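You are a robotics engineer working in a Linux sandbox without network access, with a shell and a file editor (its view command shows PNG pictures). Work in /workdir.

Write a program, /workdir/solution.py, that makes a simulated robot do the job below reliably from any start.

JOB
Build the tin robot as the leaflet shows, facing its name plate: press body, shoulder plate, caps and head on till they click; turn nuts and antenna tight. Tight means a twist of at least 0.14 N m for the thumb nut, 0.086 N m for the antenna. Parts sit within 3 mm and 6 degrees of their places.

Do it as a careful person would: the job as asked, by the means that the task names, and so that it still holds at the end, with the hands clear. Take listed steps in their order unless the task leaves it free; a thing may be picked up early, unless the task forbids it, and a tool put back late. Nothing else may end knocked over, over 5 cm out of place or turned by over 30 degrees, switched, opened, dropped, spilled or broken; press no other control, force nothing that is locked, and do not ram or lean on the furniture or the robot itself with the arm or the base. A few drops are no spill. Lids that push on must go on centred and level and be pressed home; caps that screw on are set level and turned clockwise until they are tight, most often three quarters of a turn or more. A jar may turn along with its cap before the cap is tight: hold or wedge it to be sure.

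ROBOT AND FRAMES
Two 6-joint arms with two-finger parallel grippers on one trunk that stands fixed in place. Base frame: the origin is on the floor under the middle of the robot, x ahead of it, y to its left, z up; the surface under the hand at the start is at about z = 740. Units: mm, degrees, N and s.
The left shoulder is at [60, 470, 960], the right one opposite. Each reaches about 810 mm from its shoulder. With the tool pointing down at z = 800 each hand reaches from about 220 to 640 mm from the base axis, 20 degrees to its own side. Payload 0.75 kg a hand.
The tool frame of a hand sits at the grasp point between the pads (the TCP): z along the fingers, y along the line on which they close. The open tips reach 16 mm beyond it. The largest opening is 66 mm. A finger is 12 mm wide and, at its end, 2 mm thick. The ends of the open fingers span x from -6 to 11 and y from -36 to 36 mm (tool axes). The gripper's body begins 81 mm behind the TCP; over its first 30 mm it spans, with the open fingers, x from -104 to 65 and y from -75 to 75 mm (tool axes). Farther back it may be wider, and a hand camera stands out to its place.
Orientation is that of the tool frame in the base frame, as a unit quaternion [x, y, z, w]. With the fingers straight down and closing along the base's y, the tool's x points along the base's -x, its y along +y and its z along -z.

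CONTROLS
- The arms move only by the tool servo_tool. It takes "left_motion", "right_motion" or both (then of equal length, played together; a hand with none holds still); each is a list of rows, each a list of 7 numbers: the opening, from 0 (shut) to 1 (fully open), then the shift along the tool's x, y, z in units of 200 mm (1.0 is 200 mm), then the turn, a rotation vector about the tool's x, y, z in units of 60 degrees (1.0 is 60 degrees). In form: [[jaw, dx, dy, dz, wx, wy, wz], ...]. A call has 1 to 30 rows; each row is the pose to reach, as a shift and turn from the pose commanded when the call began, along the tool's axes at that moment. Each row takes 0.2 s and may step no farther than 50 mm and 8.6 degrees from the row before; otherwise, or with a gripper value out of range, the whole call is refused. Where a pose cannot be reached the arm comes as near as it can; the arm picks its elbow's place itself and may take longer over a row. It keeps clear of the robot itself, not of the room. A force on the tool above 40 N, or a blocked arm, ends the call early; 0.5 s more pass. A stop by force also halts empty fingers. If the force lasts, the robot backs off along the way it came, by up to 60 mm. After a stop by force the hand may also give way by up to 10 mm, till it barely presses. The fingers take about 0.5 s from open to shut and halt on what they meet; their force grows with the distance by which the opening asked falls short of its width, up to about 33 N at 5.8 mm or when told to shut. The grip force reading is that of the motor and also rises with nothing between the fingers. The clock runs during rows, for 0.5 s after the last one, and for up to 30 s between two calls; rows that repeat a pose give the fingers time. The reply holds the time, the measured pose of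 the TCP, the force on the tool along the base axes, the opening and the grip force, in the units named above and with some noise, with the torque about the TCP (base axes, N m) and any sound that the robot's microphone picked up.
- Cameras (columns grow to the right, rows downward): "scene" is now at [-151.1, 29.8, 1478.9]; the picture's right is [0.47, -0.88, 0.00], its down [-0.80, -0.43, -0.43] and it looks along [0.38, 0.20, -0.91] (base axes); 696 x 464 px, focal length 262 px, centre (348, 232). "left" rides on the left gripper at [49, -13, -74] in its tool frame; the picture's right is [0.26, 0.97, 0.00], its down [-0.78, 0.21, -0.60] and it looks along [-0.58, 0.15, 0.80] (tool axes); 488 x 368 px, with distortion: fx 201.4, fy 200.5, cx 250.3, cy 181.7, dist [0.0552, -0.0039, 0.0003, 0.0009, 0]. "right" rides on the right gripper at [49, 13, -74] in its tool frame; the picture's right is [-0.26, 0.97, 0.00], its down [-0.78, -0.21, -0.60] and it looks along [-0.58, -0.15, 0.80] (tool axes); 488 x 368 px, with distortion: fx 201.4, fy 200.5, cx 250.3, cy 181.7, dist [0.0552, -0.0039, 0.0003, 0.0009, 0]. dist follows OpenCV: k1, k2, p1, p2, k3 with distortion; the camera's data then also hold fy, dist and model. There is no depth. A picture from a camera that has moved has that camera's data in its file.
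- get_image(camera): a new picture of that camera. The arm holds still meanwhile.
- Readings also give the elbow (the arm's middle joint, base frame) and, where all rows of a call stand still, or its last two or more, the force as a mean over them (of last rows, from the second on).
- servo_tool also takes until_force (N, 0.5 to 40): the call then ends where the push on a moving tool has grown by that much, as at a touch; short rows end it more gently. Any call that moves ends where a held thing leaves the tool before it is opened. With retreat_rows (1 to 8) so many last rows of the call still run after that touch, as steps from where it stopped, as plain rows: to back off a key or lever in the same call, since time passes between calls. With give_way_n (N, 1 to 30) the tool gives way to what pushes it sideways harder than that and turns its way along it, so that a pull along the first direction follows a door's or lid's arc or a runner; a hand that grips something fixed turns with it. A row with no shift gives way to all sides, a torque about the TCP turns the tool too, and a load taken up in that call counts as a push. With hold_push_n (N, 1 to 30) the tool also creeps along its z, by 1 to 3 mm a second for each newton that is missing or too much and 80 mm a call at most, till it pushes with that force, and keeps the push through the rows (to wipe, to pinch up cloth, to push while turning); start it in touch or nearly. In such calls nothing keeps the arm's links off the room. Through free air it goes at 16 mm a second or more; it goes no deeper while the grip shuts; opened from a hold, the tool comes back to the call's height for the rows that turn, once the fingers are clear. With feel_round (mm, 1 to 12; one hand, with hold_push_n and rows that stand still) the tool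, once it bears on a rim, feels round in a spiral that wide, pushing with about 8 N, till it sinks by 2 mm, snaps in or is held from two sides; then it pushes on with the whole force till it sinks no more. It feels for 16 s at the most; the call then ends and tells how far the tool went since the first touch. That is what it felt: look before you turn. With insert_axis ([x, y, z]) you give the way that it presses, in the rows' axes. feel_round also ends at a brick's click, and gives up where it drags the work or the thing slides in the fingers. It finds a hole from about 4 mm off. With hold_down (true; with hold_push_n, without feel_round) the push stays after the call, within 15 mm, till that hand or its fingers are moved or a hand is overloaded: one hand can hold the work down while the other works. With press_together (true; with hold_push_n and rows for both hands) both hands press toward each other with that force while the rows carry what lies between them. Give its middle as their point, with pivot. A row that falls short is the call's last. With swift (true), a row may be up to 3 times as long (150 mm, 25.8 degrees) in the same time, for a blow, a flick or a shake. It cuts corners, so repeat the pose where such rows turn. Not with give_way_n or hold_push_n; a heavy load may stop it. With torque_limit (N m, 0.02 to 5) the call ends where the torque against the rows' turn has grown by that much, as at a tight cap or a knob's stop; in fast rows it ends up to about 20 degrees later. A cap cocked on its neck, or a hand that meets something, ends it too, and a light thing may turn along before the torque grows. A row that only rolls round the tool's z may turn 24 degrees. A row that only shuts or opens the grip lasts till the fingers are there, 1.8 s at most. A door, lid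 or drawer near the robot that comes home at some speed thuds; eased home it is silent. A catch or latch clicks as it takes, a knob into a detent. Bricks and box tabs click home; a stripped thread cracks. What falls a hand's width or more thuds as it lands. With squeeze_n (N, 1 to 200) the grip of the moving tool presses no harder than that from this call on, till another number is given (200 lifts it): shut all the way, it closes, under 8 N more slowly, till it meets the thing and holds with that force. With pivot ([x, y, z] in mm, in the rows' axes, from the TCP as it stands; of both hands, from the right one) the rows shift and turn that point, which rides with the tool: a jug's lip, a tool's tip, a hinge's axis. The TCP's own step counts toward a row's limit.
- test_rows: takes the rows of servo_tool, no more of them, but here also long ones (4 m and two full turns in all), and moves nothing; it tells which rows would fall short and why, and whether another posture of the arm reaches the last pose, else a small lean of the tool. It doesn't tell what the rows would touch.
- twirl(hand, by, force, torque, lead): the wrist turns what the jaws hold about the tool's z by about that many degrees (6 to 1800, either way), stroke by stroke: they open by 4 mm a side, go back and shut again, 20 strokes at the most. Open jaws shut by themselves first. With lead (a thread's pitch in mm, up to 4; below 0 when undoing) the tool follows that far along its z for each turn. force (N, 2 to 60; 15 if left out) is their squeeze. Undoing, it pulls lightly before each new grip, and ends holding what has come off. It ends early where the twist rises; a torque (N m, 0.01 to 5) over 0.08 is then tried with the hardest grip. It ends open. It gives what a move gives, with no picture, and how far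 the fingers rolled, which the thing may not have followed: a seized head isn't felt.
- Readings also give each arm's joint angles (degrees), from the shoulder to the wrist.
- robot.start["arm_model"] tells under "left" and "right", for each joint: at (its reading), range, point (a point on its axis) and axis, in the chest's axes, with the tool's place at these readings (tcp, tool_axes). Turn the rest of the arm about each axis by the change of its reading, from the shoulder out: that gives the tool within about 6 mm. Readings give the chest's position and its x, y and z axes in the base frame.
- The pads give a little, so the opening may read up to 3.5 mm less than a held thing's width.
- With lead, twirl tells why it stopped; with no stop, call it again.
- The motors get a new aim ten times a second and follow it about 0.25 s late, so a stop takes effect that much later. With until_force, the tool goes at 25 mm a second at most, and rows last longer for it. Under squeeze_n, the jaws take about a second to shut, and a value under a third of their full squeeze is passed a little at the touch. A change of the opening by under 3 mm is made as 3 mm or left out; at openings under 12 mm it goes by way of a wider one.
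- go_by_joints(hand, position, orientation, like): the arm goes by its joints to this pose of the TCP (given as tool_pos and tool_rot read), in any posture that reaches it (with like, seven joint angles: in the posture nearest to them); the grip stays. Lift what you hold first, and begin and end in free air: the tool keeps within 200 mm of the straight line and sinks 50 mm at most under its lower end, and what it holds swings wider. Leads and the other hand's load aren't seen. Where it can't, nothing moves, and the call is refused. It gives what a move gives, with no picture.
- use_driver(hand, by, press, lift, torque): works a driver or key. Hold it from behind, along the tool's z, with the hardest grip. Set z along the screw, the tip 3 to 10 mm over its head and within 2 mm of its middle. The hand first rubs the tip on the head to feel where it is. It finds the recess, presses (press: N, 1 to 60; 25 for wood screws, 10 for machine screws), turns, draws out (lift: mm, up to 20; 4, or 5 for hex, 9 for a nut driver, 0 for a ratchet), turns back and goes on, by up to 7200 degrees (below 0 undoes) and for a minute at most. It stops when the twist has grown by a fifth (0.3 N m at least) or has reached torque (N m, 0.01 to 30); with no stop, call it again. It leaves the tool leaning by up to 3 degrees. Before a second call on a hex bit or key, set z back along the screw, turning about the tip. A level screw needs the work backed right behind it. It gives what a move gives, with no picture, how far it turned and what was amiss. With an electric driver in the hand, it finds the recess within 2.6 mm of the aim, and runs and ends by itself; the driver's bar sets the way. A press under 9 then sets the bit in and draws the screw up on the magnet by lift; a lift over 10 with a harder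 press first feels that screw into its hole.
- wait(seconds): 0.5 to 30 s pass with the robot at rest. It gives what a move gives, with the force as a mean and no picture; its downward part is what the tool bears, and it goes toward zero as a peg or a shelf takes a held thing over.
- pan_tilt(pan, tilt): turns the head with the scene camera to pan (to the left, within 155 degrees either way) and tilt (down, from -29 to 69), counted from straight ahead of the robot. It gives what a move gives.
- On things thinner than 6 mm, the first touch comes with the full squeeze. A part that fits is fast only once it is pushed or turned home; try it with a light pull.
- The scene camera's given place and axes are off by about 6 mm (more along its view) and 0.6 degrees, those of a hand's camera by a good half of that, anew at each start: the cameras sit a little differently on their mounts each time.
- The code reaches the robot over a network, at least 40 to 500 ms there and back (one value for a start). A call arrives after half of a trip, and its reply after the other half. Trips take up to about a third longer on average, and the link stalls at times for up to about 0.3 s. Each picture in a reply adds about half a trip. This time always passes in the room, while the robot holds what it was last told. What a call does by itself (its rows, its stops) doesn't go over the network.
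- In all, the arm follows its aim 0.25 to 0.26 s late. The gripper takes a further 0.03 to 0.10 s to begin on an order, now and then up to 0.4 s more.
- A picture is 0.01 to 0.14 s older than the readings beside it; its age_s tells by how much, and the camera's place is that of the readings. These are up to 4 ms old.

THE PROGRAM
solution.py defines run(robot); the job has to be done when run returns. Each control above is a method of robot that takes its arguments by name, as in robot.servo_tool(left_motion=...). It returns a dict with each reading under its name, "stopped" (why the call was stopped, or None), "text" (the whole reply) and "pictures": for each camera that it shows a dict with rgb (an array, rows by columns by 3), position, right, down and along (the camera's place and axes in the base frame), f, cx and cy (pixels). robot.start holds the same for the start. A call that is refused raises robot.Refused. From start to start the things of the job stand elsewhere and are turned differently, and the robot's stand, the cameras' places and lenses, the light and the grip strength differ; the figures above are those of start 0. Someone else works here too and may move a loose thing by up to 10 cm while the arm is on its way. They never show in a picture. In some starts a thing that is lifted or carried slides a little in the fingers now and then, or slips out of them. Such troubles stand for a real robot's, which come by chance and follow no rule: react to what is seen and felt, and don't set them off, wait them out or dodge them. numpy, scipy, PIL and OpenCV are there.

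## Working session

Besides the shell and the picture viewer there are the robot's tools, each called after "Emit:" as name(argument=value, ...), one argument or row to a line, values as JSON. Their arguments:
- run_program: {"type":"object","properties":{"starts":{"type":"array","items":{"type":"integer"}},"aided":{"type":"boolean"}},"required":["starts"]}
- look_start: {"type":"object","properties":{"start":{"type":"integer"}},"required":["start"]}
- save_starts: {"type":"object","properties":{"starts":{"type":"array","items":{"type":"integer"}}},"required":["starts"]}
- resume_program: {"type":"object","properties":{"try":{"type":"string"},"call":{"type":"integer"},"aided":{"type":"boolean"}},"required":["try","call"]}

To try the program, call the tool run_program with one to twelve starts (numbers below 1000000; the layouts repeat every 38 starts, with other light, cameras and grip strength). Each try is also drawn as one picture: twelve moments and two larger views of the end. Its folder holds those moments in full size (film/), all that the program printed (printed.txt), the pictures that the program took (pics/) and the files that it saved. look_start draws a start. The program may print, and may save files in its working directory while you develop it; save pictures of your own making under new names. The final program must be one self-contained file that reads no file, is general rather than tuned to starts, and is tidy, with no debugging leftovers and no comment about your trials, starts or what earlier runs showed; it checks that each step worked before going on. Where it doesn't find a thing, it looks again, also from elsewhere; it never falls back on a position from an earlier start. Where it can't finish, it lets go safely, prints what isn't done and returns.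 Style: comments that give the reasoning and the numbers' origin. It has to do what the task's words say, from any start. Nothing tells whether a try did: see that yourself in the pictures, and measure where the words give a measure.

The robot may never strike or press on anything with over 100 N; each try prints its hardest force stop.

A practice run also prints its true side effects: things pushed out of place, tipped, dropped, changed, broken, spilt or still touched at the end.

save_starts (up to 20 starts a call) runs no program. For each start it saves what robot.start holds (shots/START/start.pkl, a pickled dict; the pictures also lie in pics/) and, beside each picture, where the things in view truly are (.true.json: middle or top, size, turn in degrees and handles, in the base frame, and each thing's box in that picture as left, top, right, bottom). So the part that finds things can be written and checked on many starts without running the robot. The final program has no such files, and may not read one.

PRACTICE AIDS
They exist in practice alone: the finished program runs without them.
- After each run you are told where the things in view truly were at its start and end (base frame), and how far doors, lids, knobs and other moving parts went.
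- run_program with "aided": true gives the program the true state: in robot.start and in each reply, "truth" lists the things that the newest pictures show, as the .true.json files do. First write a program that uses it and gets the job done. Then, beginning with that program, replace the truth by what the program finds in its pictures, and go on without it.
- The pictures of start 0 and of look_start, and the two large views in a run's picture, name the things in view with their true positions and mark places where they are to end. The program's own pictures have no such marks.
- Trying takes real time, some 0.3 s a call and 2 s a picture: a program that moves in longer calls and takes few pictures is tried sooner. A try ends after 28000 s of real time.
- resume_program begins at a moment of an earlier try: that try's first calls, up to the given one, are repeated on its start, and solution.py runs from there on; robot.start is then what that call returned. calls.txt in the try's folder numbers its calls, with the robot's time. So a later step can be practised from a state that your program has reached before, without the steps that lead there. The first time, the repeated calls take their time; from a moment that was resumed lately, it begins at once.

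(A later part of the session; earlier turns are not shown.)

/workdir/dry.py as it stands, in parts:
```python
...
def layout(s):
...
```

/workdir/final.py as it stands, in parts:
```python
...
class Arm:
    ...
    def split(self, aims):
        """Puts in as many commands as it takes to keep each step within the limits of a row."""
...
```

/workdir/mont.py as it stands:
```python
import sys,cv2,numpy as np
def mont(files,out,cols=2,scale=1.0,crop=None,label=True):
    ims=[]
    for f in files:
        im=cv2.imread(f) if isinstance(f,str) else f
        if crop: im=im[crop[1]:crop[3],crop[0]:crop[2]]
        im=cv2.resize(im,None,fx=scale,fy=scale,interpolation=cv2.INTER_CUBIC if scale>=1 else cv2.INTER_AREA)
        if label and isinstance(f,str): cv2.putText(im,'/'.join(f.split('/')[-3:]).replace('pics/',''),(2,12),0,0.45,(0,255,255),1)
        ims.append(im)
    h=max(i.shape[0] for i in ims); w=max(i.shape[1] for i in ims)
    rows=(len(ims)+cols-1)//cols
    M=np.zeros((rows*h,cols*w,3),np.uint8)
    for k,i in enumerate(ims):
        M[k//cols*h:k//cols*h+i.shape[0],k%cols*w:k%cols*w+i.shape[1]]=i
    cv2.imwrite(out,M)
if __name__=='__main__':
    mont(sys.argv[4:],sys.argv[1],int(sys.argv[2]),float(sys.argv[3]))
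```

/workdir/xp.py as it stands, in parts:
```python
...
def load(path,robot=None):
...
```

```bash
cd /workdir && cat src/c_vision.py
```

```text
# ---------------------------------------------------------------------------
# Pictures and colours.
# ---------------------------------------------------------------------------

def ramp(x, zero, one):
    return np.clip((x - zero) / (one - zero), 0, 1)


class Picture:
    """One camera picture. Colours are judged against the green table, which takes out the camera's cast."""

    def __init__(self, data, table_tint=None):
        self.rgb = np.asarray(data['rgb'], np.float32)
        self.height, self.width = self.rgb.shape[:2]
        self.f = np.array([data['f'], data.get('fy', data['f'])])
        self.c = np.array([data['cx'], data['cy']]) - PIXEL_CENTRE
        self.dist = np.array(data.get('dist', np.zeros(5)), float)
        axes = np.c_[data['right'], data['down'], data['along']]
        self.read = pose(data['position'], Rotation.from_matrix(axes).as_matrix())
        logs = np.log(cv2.GaussianBlur(self.rgb, (0, 0), 0.6) + 12)
        tint = np.dstack([logs[..., 0] - logs[..., 1], logs[..., 2] - logs[..., 1], logs.mean(2)])
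        some = tint[::4, ::4].reshape(-1, 3)
        green = some[(some[:, 0] + some[:, 1] < -0.2) & (np.abs(some[:, 0] - some[:, 1]) < 0.3) & (some[:, 2] > 4)]
        self.table_tint = np.median(green, axis=0) if len(green) > 300 or table_tint is None else table_tint
        self.tint = tint - self.table_tint
        self.maps = {}

    def project(self, P):
        xy = P[..., :2] / np.maximum(P[..., 2:], 1)
        r2 = np.minimum((xy * xy).sum(-1, keepdims=True), 4)
        k1, k2, p1, p2, k3 = self.dist
        skew = 2 * xy * (xy @ [p2, p1])[..., None] + r2 * [p2, p1]
        return (xy * (1 + r2 * (k1 + r2 * (k2 + r2 * k3))) + skew) * self.f + self.c

    def rays(self, uv):
        uv = np.asarray(uv, float).reshape(-1, 2)
        P = np.c_[(uv - self.c) / self.f, np.ones(len(uv))] * 100
        for _ in range(5):
            P[:, :2] -= (self.project(P) - uv) / self.f * 85
        return P / np.linalg.norm(P, axis=1, keepdims=True)

    def inside(self, uv, border=3):
        return ((uv >= border) & (uv < [self.width - 1 - border, self.height - 1 - border])).all(-1)

    def likeness(self, colour):
        """How much each pixel looks like the colour, from 0 to 1."""
        if colour not in self.maps:
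            self.maps[colour] = colour_likeness(colour, *np.moveaxis(self.tint, 2, 0)).astype(np.float32)
        return self.maps[colour]

    def look_up(self, colours, uv):
        """The likeness at rows of points, each row with its own colour."""
        out = np.zeros(uv.shape[:-1], np.float32)
        for colour in np.unique(colours):
            rows = colours == colour
            out[rows] = sample(self.likeness(colour), uv[rows])
        return out


def sample(image, uv):
    flat = uv.reshape(len(uv), -1, 2).astype(np.float32)
    out = cv2.remap(image, flat, None, cv2.INTER_LINEAR, borderMode=cv2.BORDER_REPLICATE)
    return out.reshape(uv.shape[:-1] + image.shape[2:])


# The usual tints of the colours from TABLE to HOLE, in the measures of colour_likeness; the last is that of no part.
TINTS = np.array([(0, 0, 0), (1.1, 0.15, -0.35), (-0.24, 0.58, -0.3), (0.35, -0.7, -0.2), (0.35, -0.7, -0.2), (0.74, -0.4, -0.1),
                  (0.18, 0.15, -0.75), (0.18, 0.14, 0), (0.27, 0, 0.25), (0.35, -0.08, 0), (0.2, 0.1, -1.2), (0, 0, 0)])


def colour_likeness(colour, red, blue, light):
    """red and blue are the logarithms of R/G and B/G, light that of the brightness; the table has 0, 0, 0."""
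    if colour == RED:
        return ramp(red, 0.3, 0.7) * ramp(blue, -0.3, -0.05)
    if colour == BLUE:
        return ramp(blue - red, 0.15, 0.5) * ramp(blue, 0.1, 0.3)
    if colour in (YELLOW, BRASS):
        return ramp(red - blue, 0.2, 0.6) * ramp(blue, 0.05, -0.2)
    if colour == ORANGE:
        return ramp(red, 0.35, 0.6) * ramp(blue, 0.0, -0.25)
    if colour in (BLACK, FINGER):
        return ramp(light, -0.25, -0.7) * ramp(red + blue, 0.05, 0.2) * ramp(np.abs(red - blue), 0.4, 0.2)
    if colour == HOLE:
        return ramp(light, -0.1, -0.9)
    if colour == STEEL:
        return ramp(red + blue, 0.08, 0.25) * ramp(np.abs(red - blue), 0.3, 0.15) * ramp(light, -1.0, -0.6)
    if colour == CREAM:
        return ramp(red, 0.08, 0.18) * ramp(red, 0.42, 0.32) * ramp(red - blue, 0.08, 0.16) * ramp(light, -0.6, -0.3)
    if colour == WOOD:
        return ramp(red, 0.2, 0.33) * ramp(red, 0.75, 0.6) * ramp(blue, 0.12, 0.02) * ramp(blue, -0.5, -0.35)
    return ramp(np.hypot(red, blue), 0.2, 0.08) * ramp(light, -1.3, -0.9)


# ---------------------------------------------------------------------------
# Fitting shapes to pictures. Every pose that is not known exactly is a Guess
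# in a Belief; a Sighting ties a shape to a picture through a chain of
# poses. The fit moves the guesses till the shapes' edges lie on the picture's.
# ---------------------------------------------------------------------------

class Guess:
    """An uncertain pose. Its errors are small steps in its own frame."""

    def __init__(self, T):
        self.value = T.copy()

    def link(self):
        return self.value, np.eye(6)

    def move(self, step):
        self.value = self.value @ from_step(step)

    def away_from(self, value):
        return to_step(inv(value) @ self.value)


class Back:
    """A link of a chain, gone through backward."""

    def __init__(self, link):
        self.link = link


def follow(chain):
    """The product of a chain of poses, and how it steps (in the chain's first frame) with each guess in it."""
    T, slopes = np.eye(4), []
    for link in chain:
        backward = isinstance(link, Back)
        link = link.link if backward else link
        if isinstance(link, np.ndarray):
            T = T @ (inv(link) if backward else link)
            continue
        own, slope = link.link()
        if backward:
            slopes.append((link, -adjoint(T) @ slope))
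            T = T @ inv(own)
        else:
            T = T @ own
            slopes.append((link, adjoint(T) @ slope))
    return T, slopes


class Sighting:
    """A shape in a picture. The chain leads from the camera to the shape. With weight 0 it only hides others."""

    def __init__(self, picture, shape, chain, weight=1.0):
        self.picture, self.shape, self.chain, self.weight = picture, shape, chain, weight
        self.points = np.zeros((0, 3))
        self.support = self.seen = 0.0

    def place(self):
        self.T = follow(self.chain)[0]
        self.eye = inv(self.T)[:3, 3]
        centre = apply(self.T, self.shape.centre)
        self.way, self.cone = unit(centre), math.asin(min(self.shape.radius / np.linalg.norm(centre), 1))

    def may_cover(self, other):
        return self.cone > 1.5 or self.way @ other.way > math.cos(min(self.cone + other.cone + 0.03, math.pi))

    def cast(self, rays, margin=0.0):
        return self.shape.cast(self.eye, rays @ self.T[:3, :3], margin)

    def lay_points(self, others, spacing):
        """Spreads points along the edges that the camera can see, with the colours to expect on both sides."""
        picture, shape = self.picture, self.shape
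        weights = shape.edge_weights(self.eye)
        edges = np.flatnonzero(weights)
        ends = apply(self.T, shape.ends[edges])
        ahead = ends[..., 2].min(1) > 10
        edges, ends = edges[ahead], picture.project(ends[ahead])
        lengths = np.linalg.norm(ends[:, 1] - ends[:, 0], axis=1) + 1e-9
        marks = np.arange(spacing / 2, lengths.sum(), spacing)
        k = np.searchsorted(np.cumsum(lengths), marks)
        along = 1 - (np.cumsum(lengths)[k] - marks) / lengths[k]
        edges = edges[k]
        ways = shape.ends[edges, 1] - shape.ends[edges, 0]
        points = shape.ends[edges, 0] + along[:, None] * ways
        P = apply(self.T, points)
        uv = picture.project(P)
        tangents = picture.project(apply(self.T, points + 0.01 * ways)) - uv
        normals = tangents[:, ::-1] * [1, -1] / (np.linalg.norm(tangents, axis=1, keepdims=True) + 1e-12)
        inward = picture.project(apply(self.T, shape.middles[edges])) - uv
        normals *= np.where((normals * inward).sum(1) > 0, -1, 1)[:, None]
        distance = np.linalg.norm(P, axis=1)
        rays = np.concatenate([picture.rays(uv + d * normals) for d in (-1.5, 1.5)])
        depth, colour = np.full(len(rays), np.inf), np.full(len(rays), TABLE)
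        keep = picture.inside(uv)
        for other in others:
            d, c = other.cast(rays)
            colour[d < depth] = c[d < depth]
            depth = np.minimum(depth, d)
            # A finger's outline is less sure than a part's, so points keep 1 mm clear of it.
            margin = 1.0 if other.shape.solid_colours[0] == FINGER and other is not self else -0.15
            keep &= other.cast(P / distance[:, None], margin)[0] > distance - 0.3
        depth, colour = depth.reshape(2, -1), colour.reshape(2, -1)
        # Next to the outline of something nearer, the picture's edge would be that thing's.
        keep &= (depth > distance - 8).all(0) | (colour == shape.colours[edges]).all(0) & (depth > distance - 25).all(0)
        keep &= colour[1] != FINGER
        self.inner = np.where(shape.printed[edges] | np.isinf(depth[0]), shape.colours[edges], colour[0])[keep]
        self.outer = colour[1][keep]
        self.edges, self.along = edges[keep], along[keep]
        self.points, self.uv, self.normals = points[keep], uv[keep], normals[keep]
        self.weights = weights[self.edges] * self.weight * spacing / 3

    def find_edges(self, reach):
        """Looks across each point for the three likeliest edges: strong ones that part the right colours."""
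        if not len(self.points):
            return
        steps = np.arange(-reach - 2, reach + 2.1, 0.5)
        across = self.uv[:, None] + steps[:, None] * self.normals[:, None]
        beside = (self.normals[:, ::-1] * [1, -1])[:, None]
        rgb = sum(sample(self.picture.rgb, across + d * beside) for d in (-1, 0, 1)) / 3
        slope = np.linalg.norm(rgb[:, 5:-3] - rgb[:, 3:-5] + rgb[:, 6:-2] - rgb[:, 2:-6], axis=2) / 3
        inner, outer = (self.picture.look_up(c, across) for c in (self.inner, self.outer))
        parts = np.maximum(inner[:, :-8] - inner[:, 8:], 0) + np.maximum(outer[:, 8:] - outer[:, :-8], 0)
        # Where no table shows beyond an outline, the background is unknown and only the inner colour can tell.
        unknown = (self.outer == TABLE) & (outer[:, len(steps) // 2:].max(1) < 0.5)
        parts += 0.55 * inner[:, :-8] * unknown[:, None]
        fits = np.where((self.inner == self.outer)[:, None], 0.1 + 0.3 * (inner[:, :-8] + inner[:, 8:]),
                        0.1 + 0.9 * np.minimum(parts, 1))
        score = slope ** 2 / (slope ** 2 + 10 ** 2) * fits
        before, at, after = slope[:, :-2], slope[:, 1:-1], slope[:, 2:]
        score = score[:, 1:-1] * (at >= before) * (at > after) * (0.5 + 0.5 * at / (at.max(1, keepdims=True) + 1e-6))
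        offsets = steps[5:-5] + 0.25 * (before - after) / np.minimum(before - 2 * at + after, -1e-6)
        best = np.argsort(-score, axis=1)[:, :3]
        self.scores = np.take_along_axis(score, best, 1)
        self.offsets = np.where(self.scores > 0, np.take_along_axis(offsets, best, 1), 0)

    def pull(self, width):
        """The normal equations for a step in the camera's frame; edges beyond `width` pixels fade out."""
        T, slopes = follow(self.chain)
        P = apply(T, self.points)
        gaps = self.offsets - ((self.picture.project(P) - self.uv) * self.normals).sum(1)[:, None]
        odds = self.scores * np.exp(-0.5 * (gaps / width) ** 2)
        shares = odds / (odds.sum(1, keepdims=True) + 0.15)
        n = self.normals * self.picture.f / P[:, 2:]
        g = np.c_[n, -(n * P[:, :2]).sum(1) / P[:, 2]]
        # The last three columns stand for errors that all points share: a swollen outline and a small shift.
        J = np.c_[g, np.cross(P, g) * RAD, np.full(len(P), SWELL), self.normals * SLIDE]
        w = self.weights / max(EDGE_NOISE, 0.5 * width) ** 2
        self.shares = shares.sum(1)
        self.gaps = (shares * gaps).sum(1) / (self.shares + 1e-9)
        self.seen = self.weights.sum() / self.weight
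        self.support = (self.weights * self.shares).sum() / self.weights.sum()
        H, b = (J.T * (w * self.shares)) @ J, J.T @ (w * self.shares * self.gaps)
        shared = H[:6, 6:] @ np.linalg.inv(H[6:, 6:] + np.eye(3))
        return H[:6, :6] - shared @ H[6:, :6], b[:6] - shared @ b[6:], slopes


def lay_out(sightings, spacing):
    for s in sightings:
        s.place()
    active = [s for s in sightings if s.weight]
    for s in active:
        s.lay_points([o for o in sightings if o.picture is s.picture and o.may_cover(s)], spacing)
    return [s for s in active if len(s.points)]


class Belief:
    """A set of guesses with their joint covariance: a Kalman filter whose measurements are pictures."""

    def __init__(self, *pairs):
        self.slots, self.cov = {}, np.zeros((0, 0))
        for guess, spread in pairs:
            self.add(guess, spread)

    def add(self, guess, spread):
        self.slots[guess] = len(self.cov) + np.arange(len(spread))
        self.cov = np.pad(self.cov, (0, len(spread)))
        self.loosen(guess, spread)
        return guess

    def drop(self, guess):
        gone = self.slots.pop(guess, None)
        if gone is not None:
            self.cov = np.delete(np.delete(self.cov, gone, 0), gone, 1)
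            self.slots = {g: k - len(gone) * (k[0] > gone[0]) for g, k in self.slots.items()}

    def loosen(self, guess, spread, keep=1.0):
        """Scales what is known of the guess by `keep` and adds fresh doubt."""
        k = self.slots[guess]
        self.cov[k] *= np.reshape(keep, (-1, 1))
        self.cov[:, k] *= keep
        self.cov[k, k] += np.square(spread) + 1e-8

    def rows(self, slopes):
        S = np.zeros((6, len(self.cov)))
        for guess, slope in slopes:
            if guess in self.slots:
                S[:, self.slots[guess]] += slope
        return S

    def doubt(self, chain):
        """The covariance of a chain's product, as a step in its last frame."""
        T, slopes = follow(chain)
        S = adjoint(inv(T)) @ self.rows(slopes)
        return S @ self.cov @ S.T

    def save(self):
        return {g: g.value for g in self.slots}, dict(self.slots), self.cov.copy()

    def restore(self, saved):
        for guess, value in saved[0].items():
            guess.value = value
        self.slots, self.cov = dict(saved[1]), saved[2].copy()

    def fit(self, sightings, reaches):
        """Moves the guesses to fit the pictures, searching `reaches` pixels wide in turn.

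        Returns how far they moved, in standard deviations."""
        before, firmness = {g: g.value for g in self.slots}, np.linalg.inv(self.cov)
        for reach in reaches:
            active = lay_out(sightings, 4 if reach > 4 else 2.5)
            for s in active:
                s.find_edges(reach)
            for width in np.geomspace(0.5 * reach, max(0.2 * reach, 0.9), 4):
                away = np.concatenate([g.away_from(value) for g, value in before.items()])
                H, b = firmness.copy(), -firmness @ away
                for s in active:
                    own_H, own_b, slopes = s.pull(width)
                    S = self.rows(slopes)
                    H += S.T @ own_H @ S
                    b += S.T @ own_b
                step = np.linalg.solve(H, b)
                for guess, k in self.slots.items():
                    guess.move(step[k])
        self.cov = np.linalg.inv(H)
        self.cov = (self.cov + self.cov.T) / 2
        return math.sqrt((away + step) @ firmness @ (away + step))

    def pin(self, chain, T, spread):
        """Takes it as measured that the chain's product is T, to within the spread."""
        now, slopes = follow(chain)
        S = adjoint(inv(now)) @ self.rows(slopes)
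        gain = self.cov @ S.T @ np.linalg.inv(S @ self.cov @ S.T + np.diag(np.square(spread)))
        step = gain @ to_step(inv(now) @ T)
        for guess, k in self.slots.items():
            guess.move(step[k])
        self.cov = self.cov - gain @ S @ self.cov


def best_shift(sightings, reach, step=2):
    """The shift in the picture that best puts the sightings' outlines between the right colours, and its merit."""
    active = lay_out(sightings, 4)
    if not active:
        return np.zeros(2), 0.0
    picture = active[0].picture
    uv, normals, inner, outer = (np.concatenate([getattr(s, k) for s in active])
                                 for k in ('uv', 'normals', 'inner', 'outer'))
    use = np.flatnonzero(inner != outer)
    if not len(use):
        return np.zeros(2), 0.0
    use = use[::1 + len(use) // 150]
    grid = np.arange(-reach, reach + 1, step)
    shifts = np.stack(np.meshgrid(grid, grid), -1).reshape(-1, 2)
    within, without = (uv[use, None] + d * normals[use, None] + shifts for d in (-2.5, 2.5))
    merit = (picture.look_up(inner[use], within) - picture.look_up(inner[use], without)
             + picture.look_up(outer[use], without) - picture.look_up(outer[use], within)).mean(0) / 2
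    best = np.argmax(merit * (1 - 0.15 * (shifts ** 2).sum(1) / reach ** 2))
    return shifts[best], float(merit[best])
```

```bash
cd /workdir && python - <<'E'
from mont import mont
import glob
def pic(d,n):
    c=sorted(glob.glob('runs/%s/pics/*_left.png'%d)+glob.glob('runs/%s/pics/*_right.png'%d))
    return [f for f in c if int(f.split('/')[-1][:3])==n+1][0]
mont([pic('061_start4186',22),pic('061_start4191',12),pic('061_start4196',14),pic('062_start4204',16),pic('062_start4205',12),pic('061_start4200',18),pic('063_start4216',29),pic('061_start4200',33),pic('061_start4186',14)],'v/a.png',3,1.1)
E
```

```text
Traceback (most recent call last):
  File "<stdin>", line 6, in <module>
  File "<stdin>", line 5, in pic
IndexError: list index out of range
```

View /workdir/v/a.png

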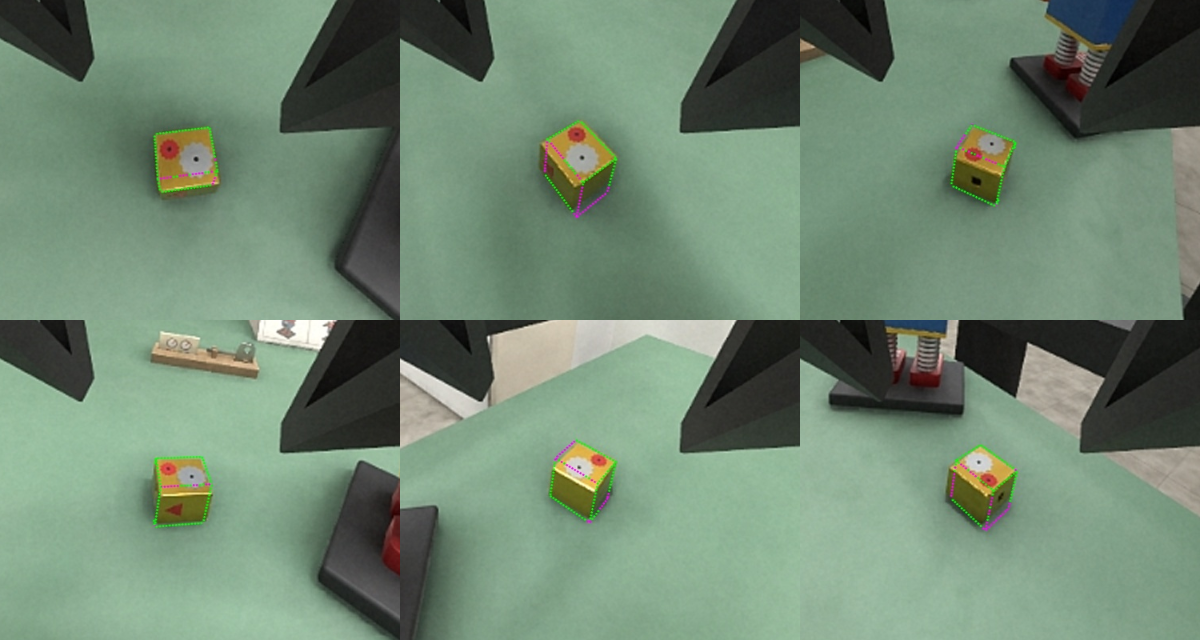

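```bash
cd /workdir && ls runs/061_start4186/pics/*.png | xargs -n1 basename | tr '\n' ' '; head -20 runs/061_start4186/calls.txt | cut -c1-150
```

```text
000_left.png 000_right.png 000_scene.png 007_scene.png 009_left.png 012_left.png 015_left.png 018_left.png 021_left.png 024_left.png 026_left.png 029_left.png 031_left.png 034_left.png 039_right.png 042_right.png 044_right.png 047_right.png 049_right.png 052_right.png 054_right.png 057_right.png 059_right.png 062_right.png 065_right.png 068_right.png 070_right.png 073_right.png 075_right.png 078_right.png 080_right.png 083_right.png 085_right.png 089_left.png 1 1.1 s go_by_joints
2 3.8 s servo_tool
3 5.0 s go_by_joints
4 7.5 s servo_tool
5 9.2 s pan_tilt
6 9.6 s get_image
7 13.2 s servo_tool
8 13.7 s get_image
9 20.2 s servo_tool
10 20.6 s get_image
11 29.8 s servo_tool
12 30.4 s get_image
13 35.3 s servo_tool
14 35.9 s get_image
15 40.6 s servo_tool
16 41.1 s get_image
17 45.6 s servo_tool
18 46.2 s get_image
19 49.2 s servo_tool
20 49.7 s get_image
```

```bash
cd /workdir && cat >> mont.py <<'E'
def pic(d,n):
    import glob
    k=sum('get_image' in l for l in open('/workdir/runs/%s/calls.txt'%d) if int(l.split()[0])<=n)
    return sorted((f for f in glob.glob('/workdir/runs/%s/pics/*.png'%d) if not f.split('/')[-1].startswith('000_')),key=lambda f:int(f.split('/')[-1].split('_')[0]))[k-1]
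E
python - <<'E'
from mont import *
mont([pic('061_start4186',22),pic('061_start4191',12),pic('061_start4196',14),pic('062_start4204',16),pic('062_start4205',12),pic('061_start4200',18),pic('063_start4216',29),pic('061_start4200',33),pic('061_start4186',14)],'v/a.png',3,1.1)
E
```

```text
(no output)
```

View /workdir/v/a.png

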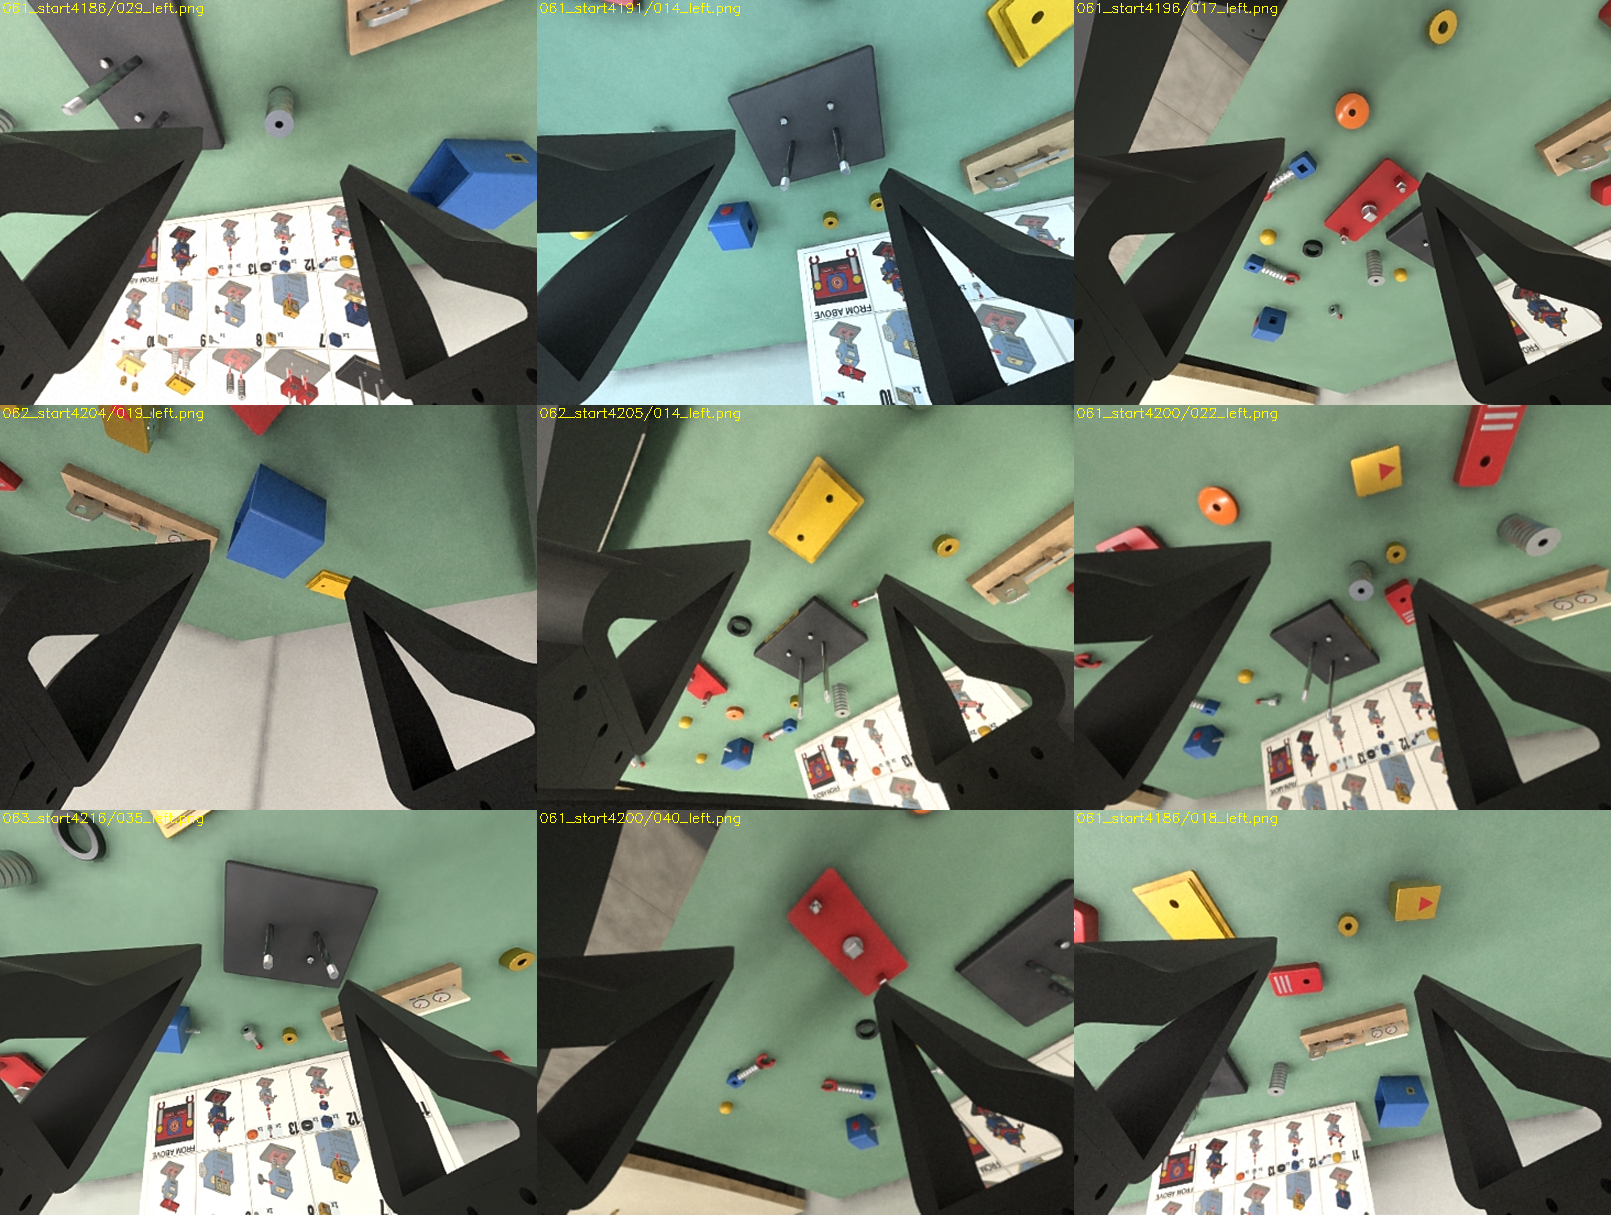

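```bash
cd /workdir && grep -v ' blob ' runs/062_start4210/out.txt | sed 's/  */ /g' | cut -c1-200 | head -70; grep -v ' fit \| blob ' runs/062_start4215/out.txt | grep -i 'leg\|hunch' | cut -c1-150; python - <<'E'
from dry import *
for s,k in ((35,'leg'),(11,'cap')): print([(n,T[:3,3]) for n,T in layout(s) if n==k],[p.centre for p in load('../lay/%d.pkl'%s).kit if p.kind==k])
E
```

```text
6 lead [393.28 400.43 752. ] 19 ['stand', 'foot', 'foot', 'leg']
8 CHECKPOINT view real 8
8 fit l leg 0.84/45 jump 0.4
8 found leg [362.24 390.43 763.25] [-0. -0. 1.] 0.94
8 fit l motor 0.76/43 jump 0.6
8 found motor [567.02 417.72 757.1 ] [0. 0. 1.] -92.22
8 lead [498.53 324.02 752. ] 18 ['stand', 'foot', 'foot', 'leg']
10 CHECKPOINT view real 12
10 fit l motor 0.76/40 jump 0.9
10 fit l body 0.85/69 jump 0.3
10 fit l hip 0.82/161 jump 0.9
10 found hip [588.16 528.17 745.5 ] [-0. 0. 1.] 106.13
10 fit l nut 0.85/26 jump 0.1
10 found nut [545.48 259.59 747.2 ] [ 0. -0. 1.] 1.01
12 CHECKPOINT view real 22
12 fit l leg 0.73/74 nut 0.85/37 jump 0.9
12 fit l body 0.75/150 jump 0.7
12 found body [473.56 320.59 767.98] [0. 1. 0.] 88.86
12 fit l key 0.31/67 panel 0.41/41 rack 0.69/125 jump 1.5
12 found rack [600.97 213.27 753.3 ] [0. 0. 1.] -87.01
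12 lead [534.55 209.06 752. ] 15 ['stand', 'foot', 'foot', 'leg']
14 CHECKPOINT view real 35
14 fit l rack 0.80/123 key 0.70/47 panel 0.70/45 nut 0.65/32 jump 11.1
14 fit l leg 0.84/36 jump 0.1
14 found leg [570.25 230.3 763.25] [ 0. -0. 1.] -0.23
14 lead [554.86 255.49 752. ] 19 ['stand', 'foot', 'foot', 'nut']
16 CHECKPOINT view real 43
16 fit l rack 0.82/95 body 0.81/37 key 0.68/42 panel 0.77/40 motor 0.74/92 leg 0.76/40 nut 0.81/25 jump 3.7
16 lead [602.45 172.87 752. ] 17 ['stand', 'foot', 'foot', 'nut']
18 CHECKPOINT view real 49
18 fit l rack 0.82/140 key 0.65/48 panel 0.73/55 leg 0.76/56 nut 0.80/40 jump 3.8
18 lead [559.21 32.01 752. ] 17 ['stand', 'foot', 'foot', 'nut']
20 CHECKPOINT view real 54
20 fit l key 0.54/49 jump 1.0
20 fit l crown 0.86/23 jump 0.1
20 found crown [634.31 -93.93 745. ] [ 0. -0. 1.] 1.61
22 CHECKPOINT view real 61
22 fit l body 0.80/43 key 0.60/29 leg 0.79/24 nut 0.00/0 jump 1.7
22 fit l antenna 0.51/56 jump 0.5
24 CHECKPOINT view real 76
24 fit l foot 0.81/141 jump 1.0
24 found foot [490.66 60.68 748.47] [ 0. -0. 1.] 15.29
26 CHECKPOINT view real 90
26 fit l rack 0.83/139 key 0.59/76 leg 0.71/84 crown 0.86/10 jump 3.2
26 fit l ring 0.70/58 jump 0.1
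26 found ring [575.86 -96.72 745.4 ] [ 0. -0. 1.] 0.84
30 CHECKPOINT view real 97
30 fit r leg 0.26/2 crown 0.30/59 jump 0.9
32 CHECKPOINT view real 107
32 fit r foot 0.09/85 jump 0.5
32 fit r stand 0.55/233 jump 0.4
32 fit r foot 0.74/162 jump 0.5
32 found foot [401.56 36.33 748.45] [-0. 0. 1.] 10.38
32 lead [ 537.55 -129.94 752. ] 15 ['stand', 'nut', 'shoulder', 'arm']
34 CHECKPOINT view real 116
34 fit r foot 0.03/8 leg 0.00/0 crown 0.16/24 ring 0.01/45 jump 0.3
34 fit r arm 0.75/74 jump 0.8
34 found arm [ 590.5 -265.13 747.9 ] [-0. 0. 1.] -0.62
34 fit r cap 0.72/25 jump 0.3
34 found cap [ 638.27 -312.98 747.84] [ 0. -0. 1.] 0.40
36 CHECKPOINT view real 122
36 fit r crown 0.01/24 ring 0.06/39 jump 0.3
36 fit r cap 0.61/20 jump 0.4
38 CHECKPOINT view real 132
38 fit r crown 0.43/24 ring 0.01/41 jump 0.7
40 CHECKPOINT view real 136
40 fit r arm 0.69/59 foot 0.03/67 foot 0.69/163 ring 0.01/37 cap 0.85/23 jump 1.7
42 CHECKPOINT view real 140
42 fit r foot 0.00/0 foot 0.70/64 ring 0.00/59 jump 0.4
45 CHECKPOINT view real 145
6 lead [276.72 429.9  752.  ] 22 ['stand', 'foot', 'foot', 'leg']
8   found leg [270.45 414.74 763.25] [-0. -0.  1.] 1.61
8 lead [323.85 293.14 752.  ] 21 ['stand', 'foot', 'foot', 'leg']
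10 lead [430.   291.52 752.  ] 17 ['foot', 'foot', 'leg', 'nut']
12 lead [584.17 433.78 752.  ] 14 ['foot', 'leg', 'nut', 'nut']
14 lead [645.97 406.98 752.  ] 13 ['foot', 'leg', 'nut', 'nut']
16 lead [498.18 565.08 752.  ] 12 ['foot', 'leg', 'nut', 'shoulder']
18 lead [576.84 128.08 752.  ] 11 ['leg', 'nut', 'shoulder', 'arm']
20 lead [469.44  31.25 752.  ] 10 ['leg', 'nut', 'shoulder', 'arm']
22 lead [409.57  18.62 752.  ] 9 ['leg', 'nut', 'shoulder', 'arm']
24   found leg [347.04  21.24 763.25] [-0.  0.  1.] 0.19
[('leg', array([470., -54., 740.])), ('leg', array([274., 422., 740.]))] [array([273.55, 424.53, 763.25]), array([348.74,  20.35, 763.25])]
[('cap', array([ 562., -136.,  740.]))] [array([ 560.84, -137.08,  747.86]), array([ 629.91, -217.34,  747.84])]
```

```bash
cd /workdir && cat runs/06[0-3]_start*/out.txt | grep ' fit ' | awk '{j=$NF; b=int(j); h[b>12?12:b]++} END{for(k=0;k<=12;k++) printf "%d:%d ",k,h[k]; print ""}'; grep -h ' fit ' runs/06[1-3]_start*/out.txt | awk '$NF>4.5' | sed 's/  */ /g' | cut -c1-150; grep '^2[24] ' runs/062_start4215/out.txt | sed 's/  */ /g' | cut -c1-200; python - <<'E'
from mont import *
mont([pic('062_start4210',12),'runs/062_start4210/ov_0012l.jpg',pic('062_start4210',14),pic('062_start4215',24)],'v/a.png',2,1.)
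import cv2
mont([cv2.resize(cv2.imread(f),(732,552)) for f in [pic('062_start4210',12),pic('062_start4210',14),pic('062_start4215',22),pic('062_start4215',24)]],'v/a.png',2,1.)
E
```

```text
0:1399 1:766 2:294 3:119 4:24 5:11 6:5 7:4 8:15 9:2 10:13 11:4 12:0 
10 fit l rack 0.66/44 hip 0.78/184 key 0.00/0 panel 0.65/17 jump 5.3
55 fit r stand 0.85/29 shoulder 0.67/82 arm 0.79/38 arm 0.73/59 foot 0.73/72 crown 0.00/0 cap 0.86/13 cap 0.86/20 jump 6.7
65 fit r stand 0.38/195 foot 0.85/9 leg 0.00/0 leg 0.74/64 antenna 0.74/56 cap 0.85/36 nut 0.84/9 jump 5.0
44 fit r stand 0.50/182 rack 0.00/0 key 0.00/0 nut 0.82/36 nut 0.81/30 jump 5.2
58 fit r stand 0.66/110 shoulder 0.57/217 nut 0.82/30 nut 0.84/35 jump 5.3
36 fit r stand 0.50/226 leg 0.18/8 cap 0.80/21 jump 4.6
38 fit r stand 0.71/162 arm 0.58/30 antenna 0.69/45 crown 0.81/49 ring 0.75/50 cap 0.77/24 jump 9.8
40 fit r stand 0.44/137 head 0.78/94 crown 0.78/29 cap 0.70/23 jump 5.2
46 fit r head 0.81/75 antenna 0.55/65 crown 0.85/24 cap 0.00/0 cap 0.82/10 jump 5.2
52 fit r stand 0.61/159 arm 0.74/67 arm 0.64/41 head 0.77/40 leg 0.00/0 antenna 0.61/42 crown 0.35/3 ring 0.74/47 cap 0.86/12 cap 0.85/20 jump 5.5
24 fit l head 0.28/104 cap 0.47/32 nut 0.55/35 jump 8.0
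39 fit l stand 0.69/101 rack 0.83/83 body 0.84/67 key 0.64/39 panel 0.76/9 foot 0.83/84 motor 0.79/110 leg 0.78/44 leg 0.00/0 nut 0.83/17 jump 6.3
14 fit l rack 0.80/123 key 0.70/47 panel 0.70/45 nut 0.65/32 jump 11.1
32 fit r shoulder 0.63/157 head 0.16/68 jump 6.3
34 fit r stand 0.68/197 motor 0.00/0 ring 0.00/0 cap 0.78/14 nut 0.84/28 jump 6.0
22 CHECKPOINT view real 58
22 fit l stand 0.60/140 crown 0.85/38 cap 0.84/19 jump 2.0
22 blob 5219 [ 332. -107.] 
22 blob 1869 [ 517. -104.] head y+ -18 g1572 q0.88 l163 | head y+ 59 g1367 q0.76 l-163 | head y+ 161 g742 q0.41 l-618
22 blob 647 [437. 35.] cap z+ -1 g659 q0.99 l49 | nut z+ 0 g585 q0.92 l-49
22 fit l cap 0.85/22 jump 0.2
22 found cap [438.97 33.2 747.84] [0. 0. 1.] -3.52
22 blob 569 [400. 46.] nut z+ 0 g645 q0.98 l78 | cap z+ 0 g578 q0.86 l-78
22 blob 1135 [ 531. -123.] head y+ -19 g1581 q0.88 l116 | head y+ -120 g1412 q0.76 l-116 | head y+ 65 g1317 q0.69 l-238
22 blob 63 [ 502. -112.] antenna y+ 1 g228 q0.79 l57 | antenna y+ -178 g74 q0.26 l-57
22 lead [409.57 18.62 752. ] 9 ['leg', 'nut', 'shoulder', 'arm']
24 CHECKPOINT view real 68
24 fit l stand 0.58/231 crown 0.86/33 cap 0.84/15 cap 0.81/16 jump 1.3
24 blob 8498 [296. -69.] 
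24 blob 1718 [ 521. -105.] head y+ -18 g1447 q0.91 l200 | head y+ -106 g1216 q0.68 l-200 | head y+ 71 g1169 q0.67 l-243
24 fit l head 0.78/59 jump 0.2
24 found head [ 518.69 -117.64 760.8 ] [-0. 1. -0.] -18.83
24 blob 774 [344. 17.] leg z+ 0 g840 q0.53 l610 | ring z+ 0 g846 q0.58 l-610
24 fit l leg 0.67/50 jump 0.0
24 found leg [347.04 21.24 763.25] [-0. 0. 1.] 0.19
24 blob 518 [397. 47.] nut z+ 0 g520 q0.97 l46 | cap z+ 0 g511 q0.87 l-46
24 fit l nut 0.84/26 jump 0.0
24 found nut [397.26 47.06 747.2 ] [-0. 0. 1.] -0.02
24 blob 339 [496. -60.] 
24 lead [318.89 2.01 752. ] 7 ['shoulder', 'arm', 'arm', 'ring']
```

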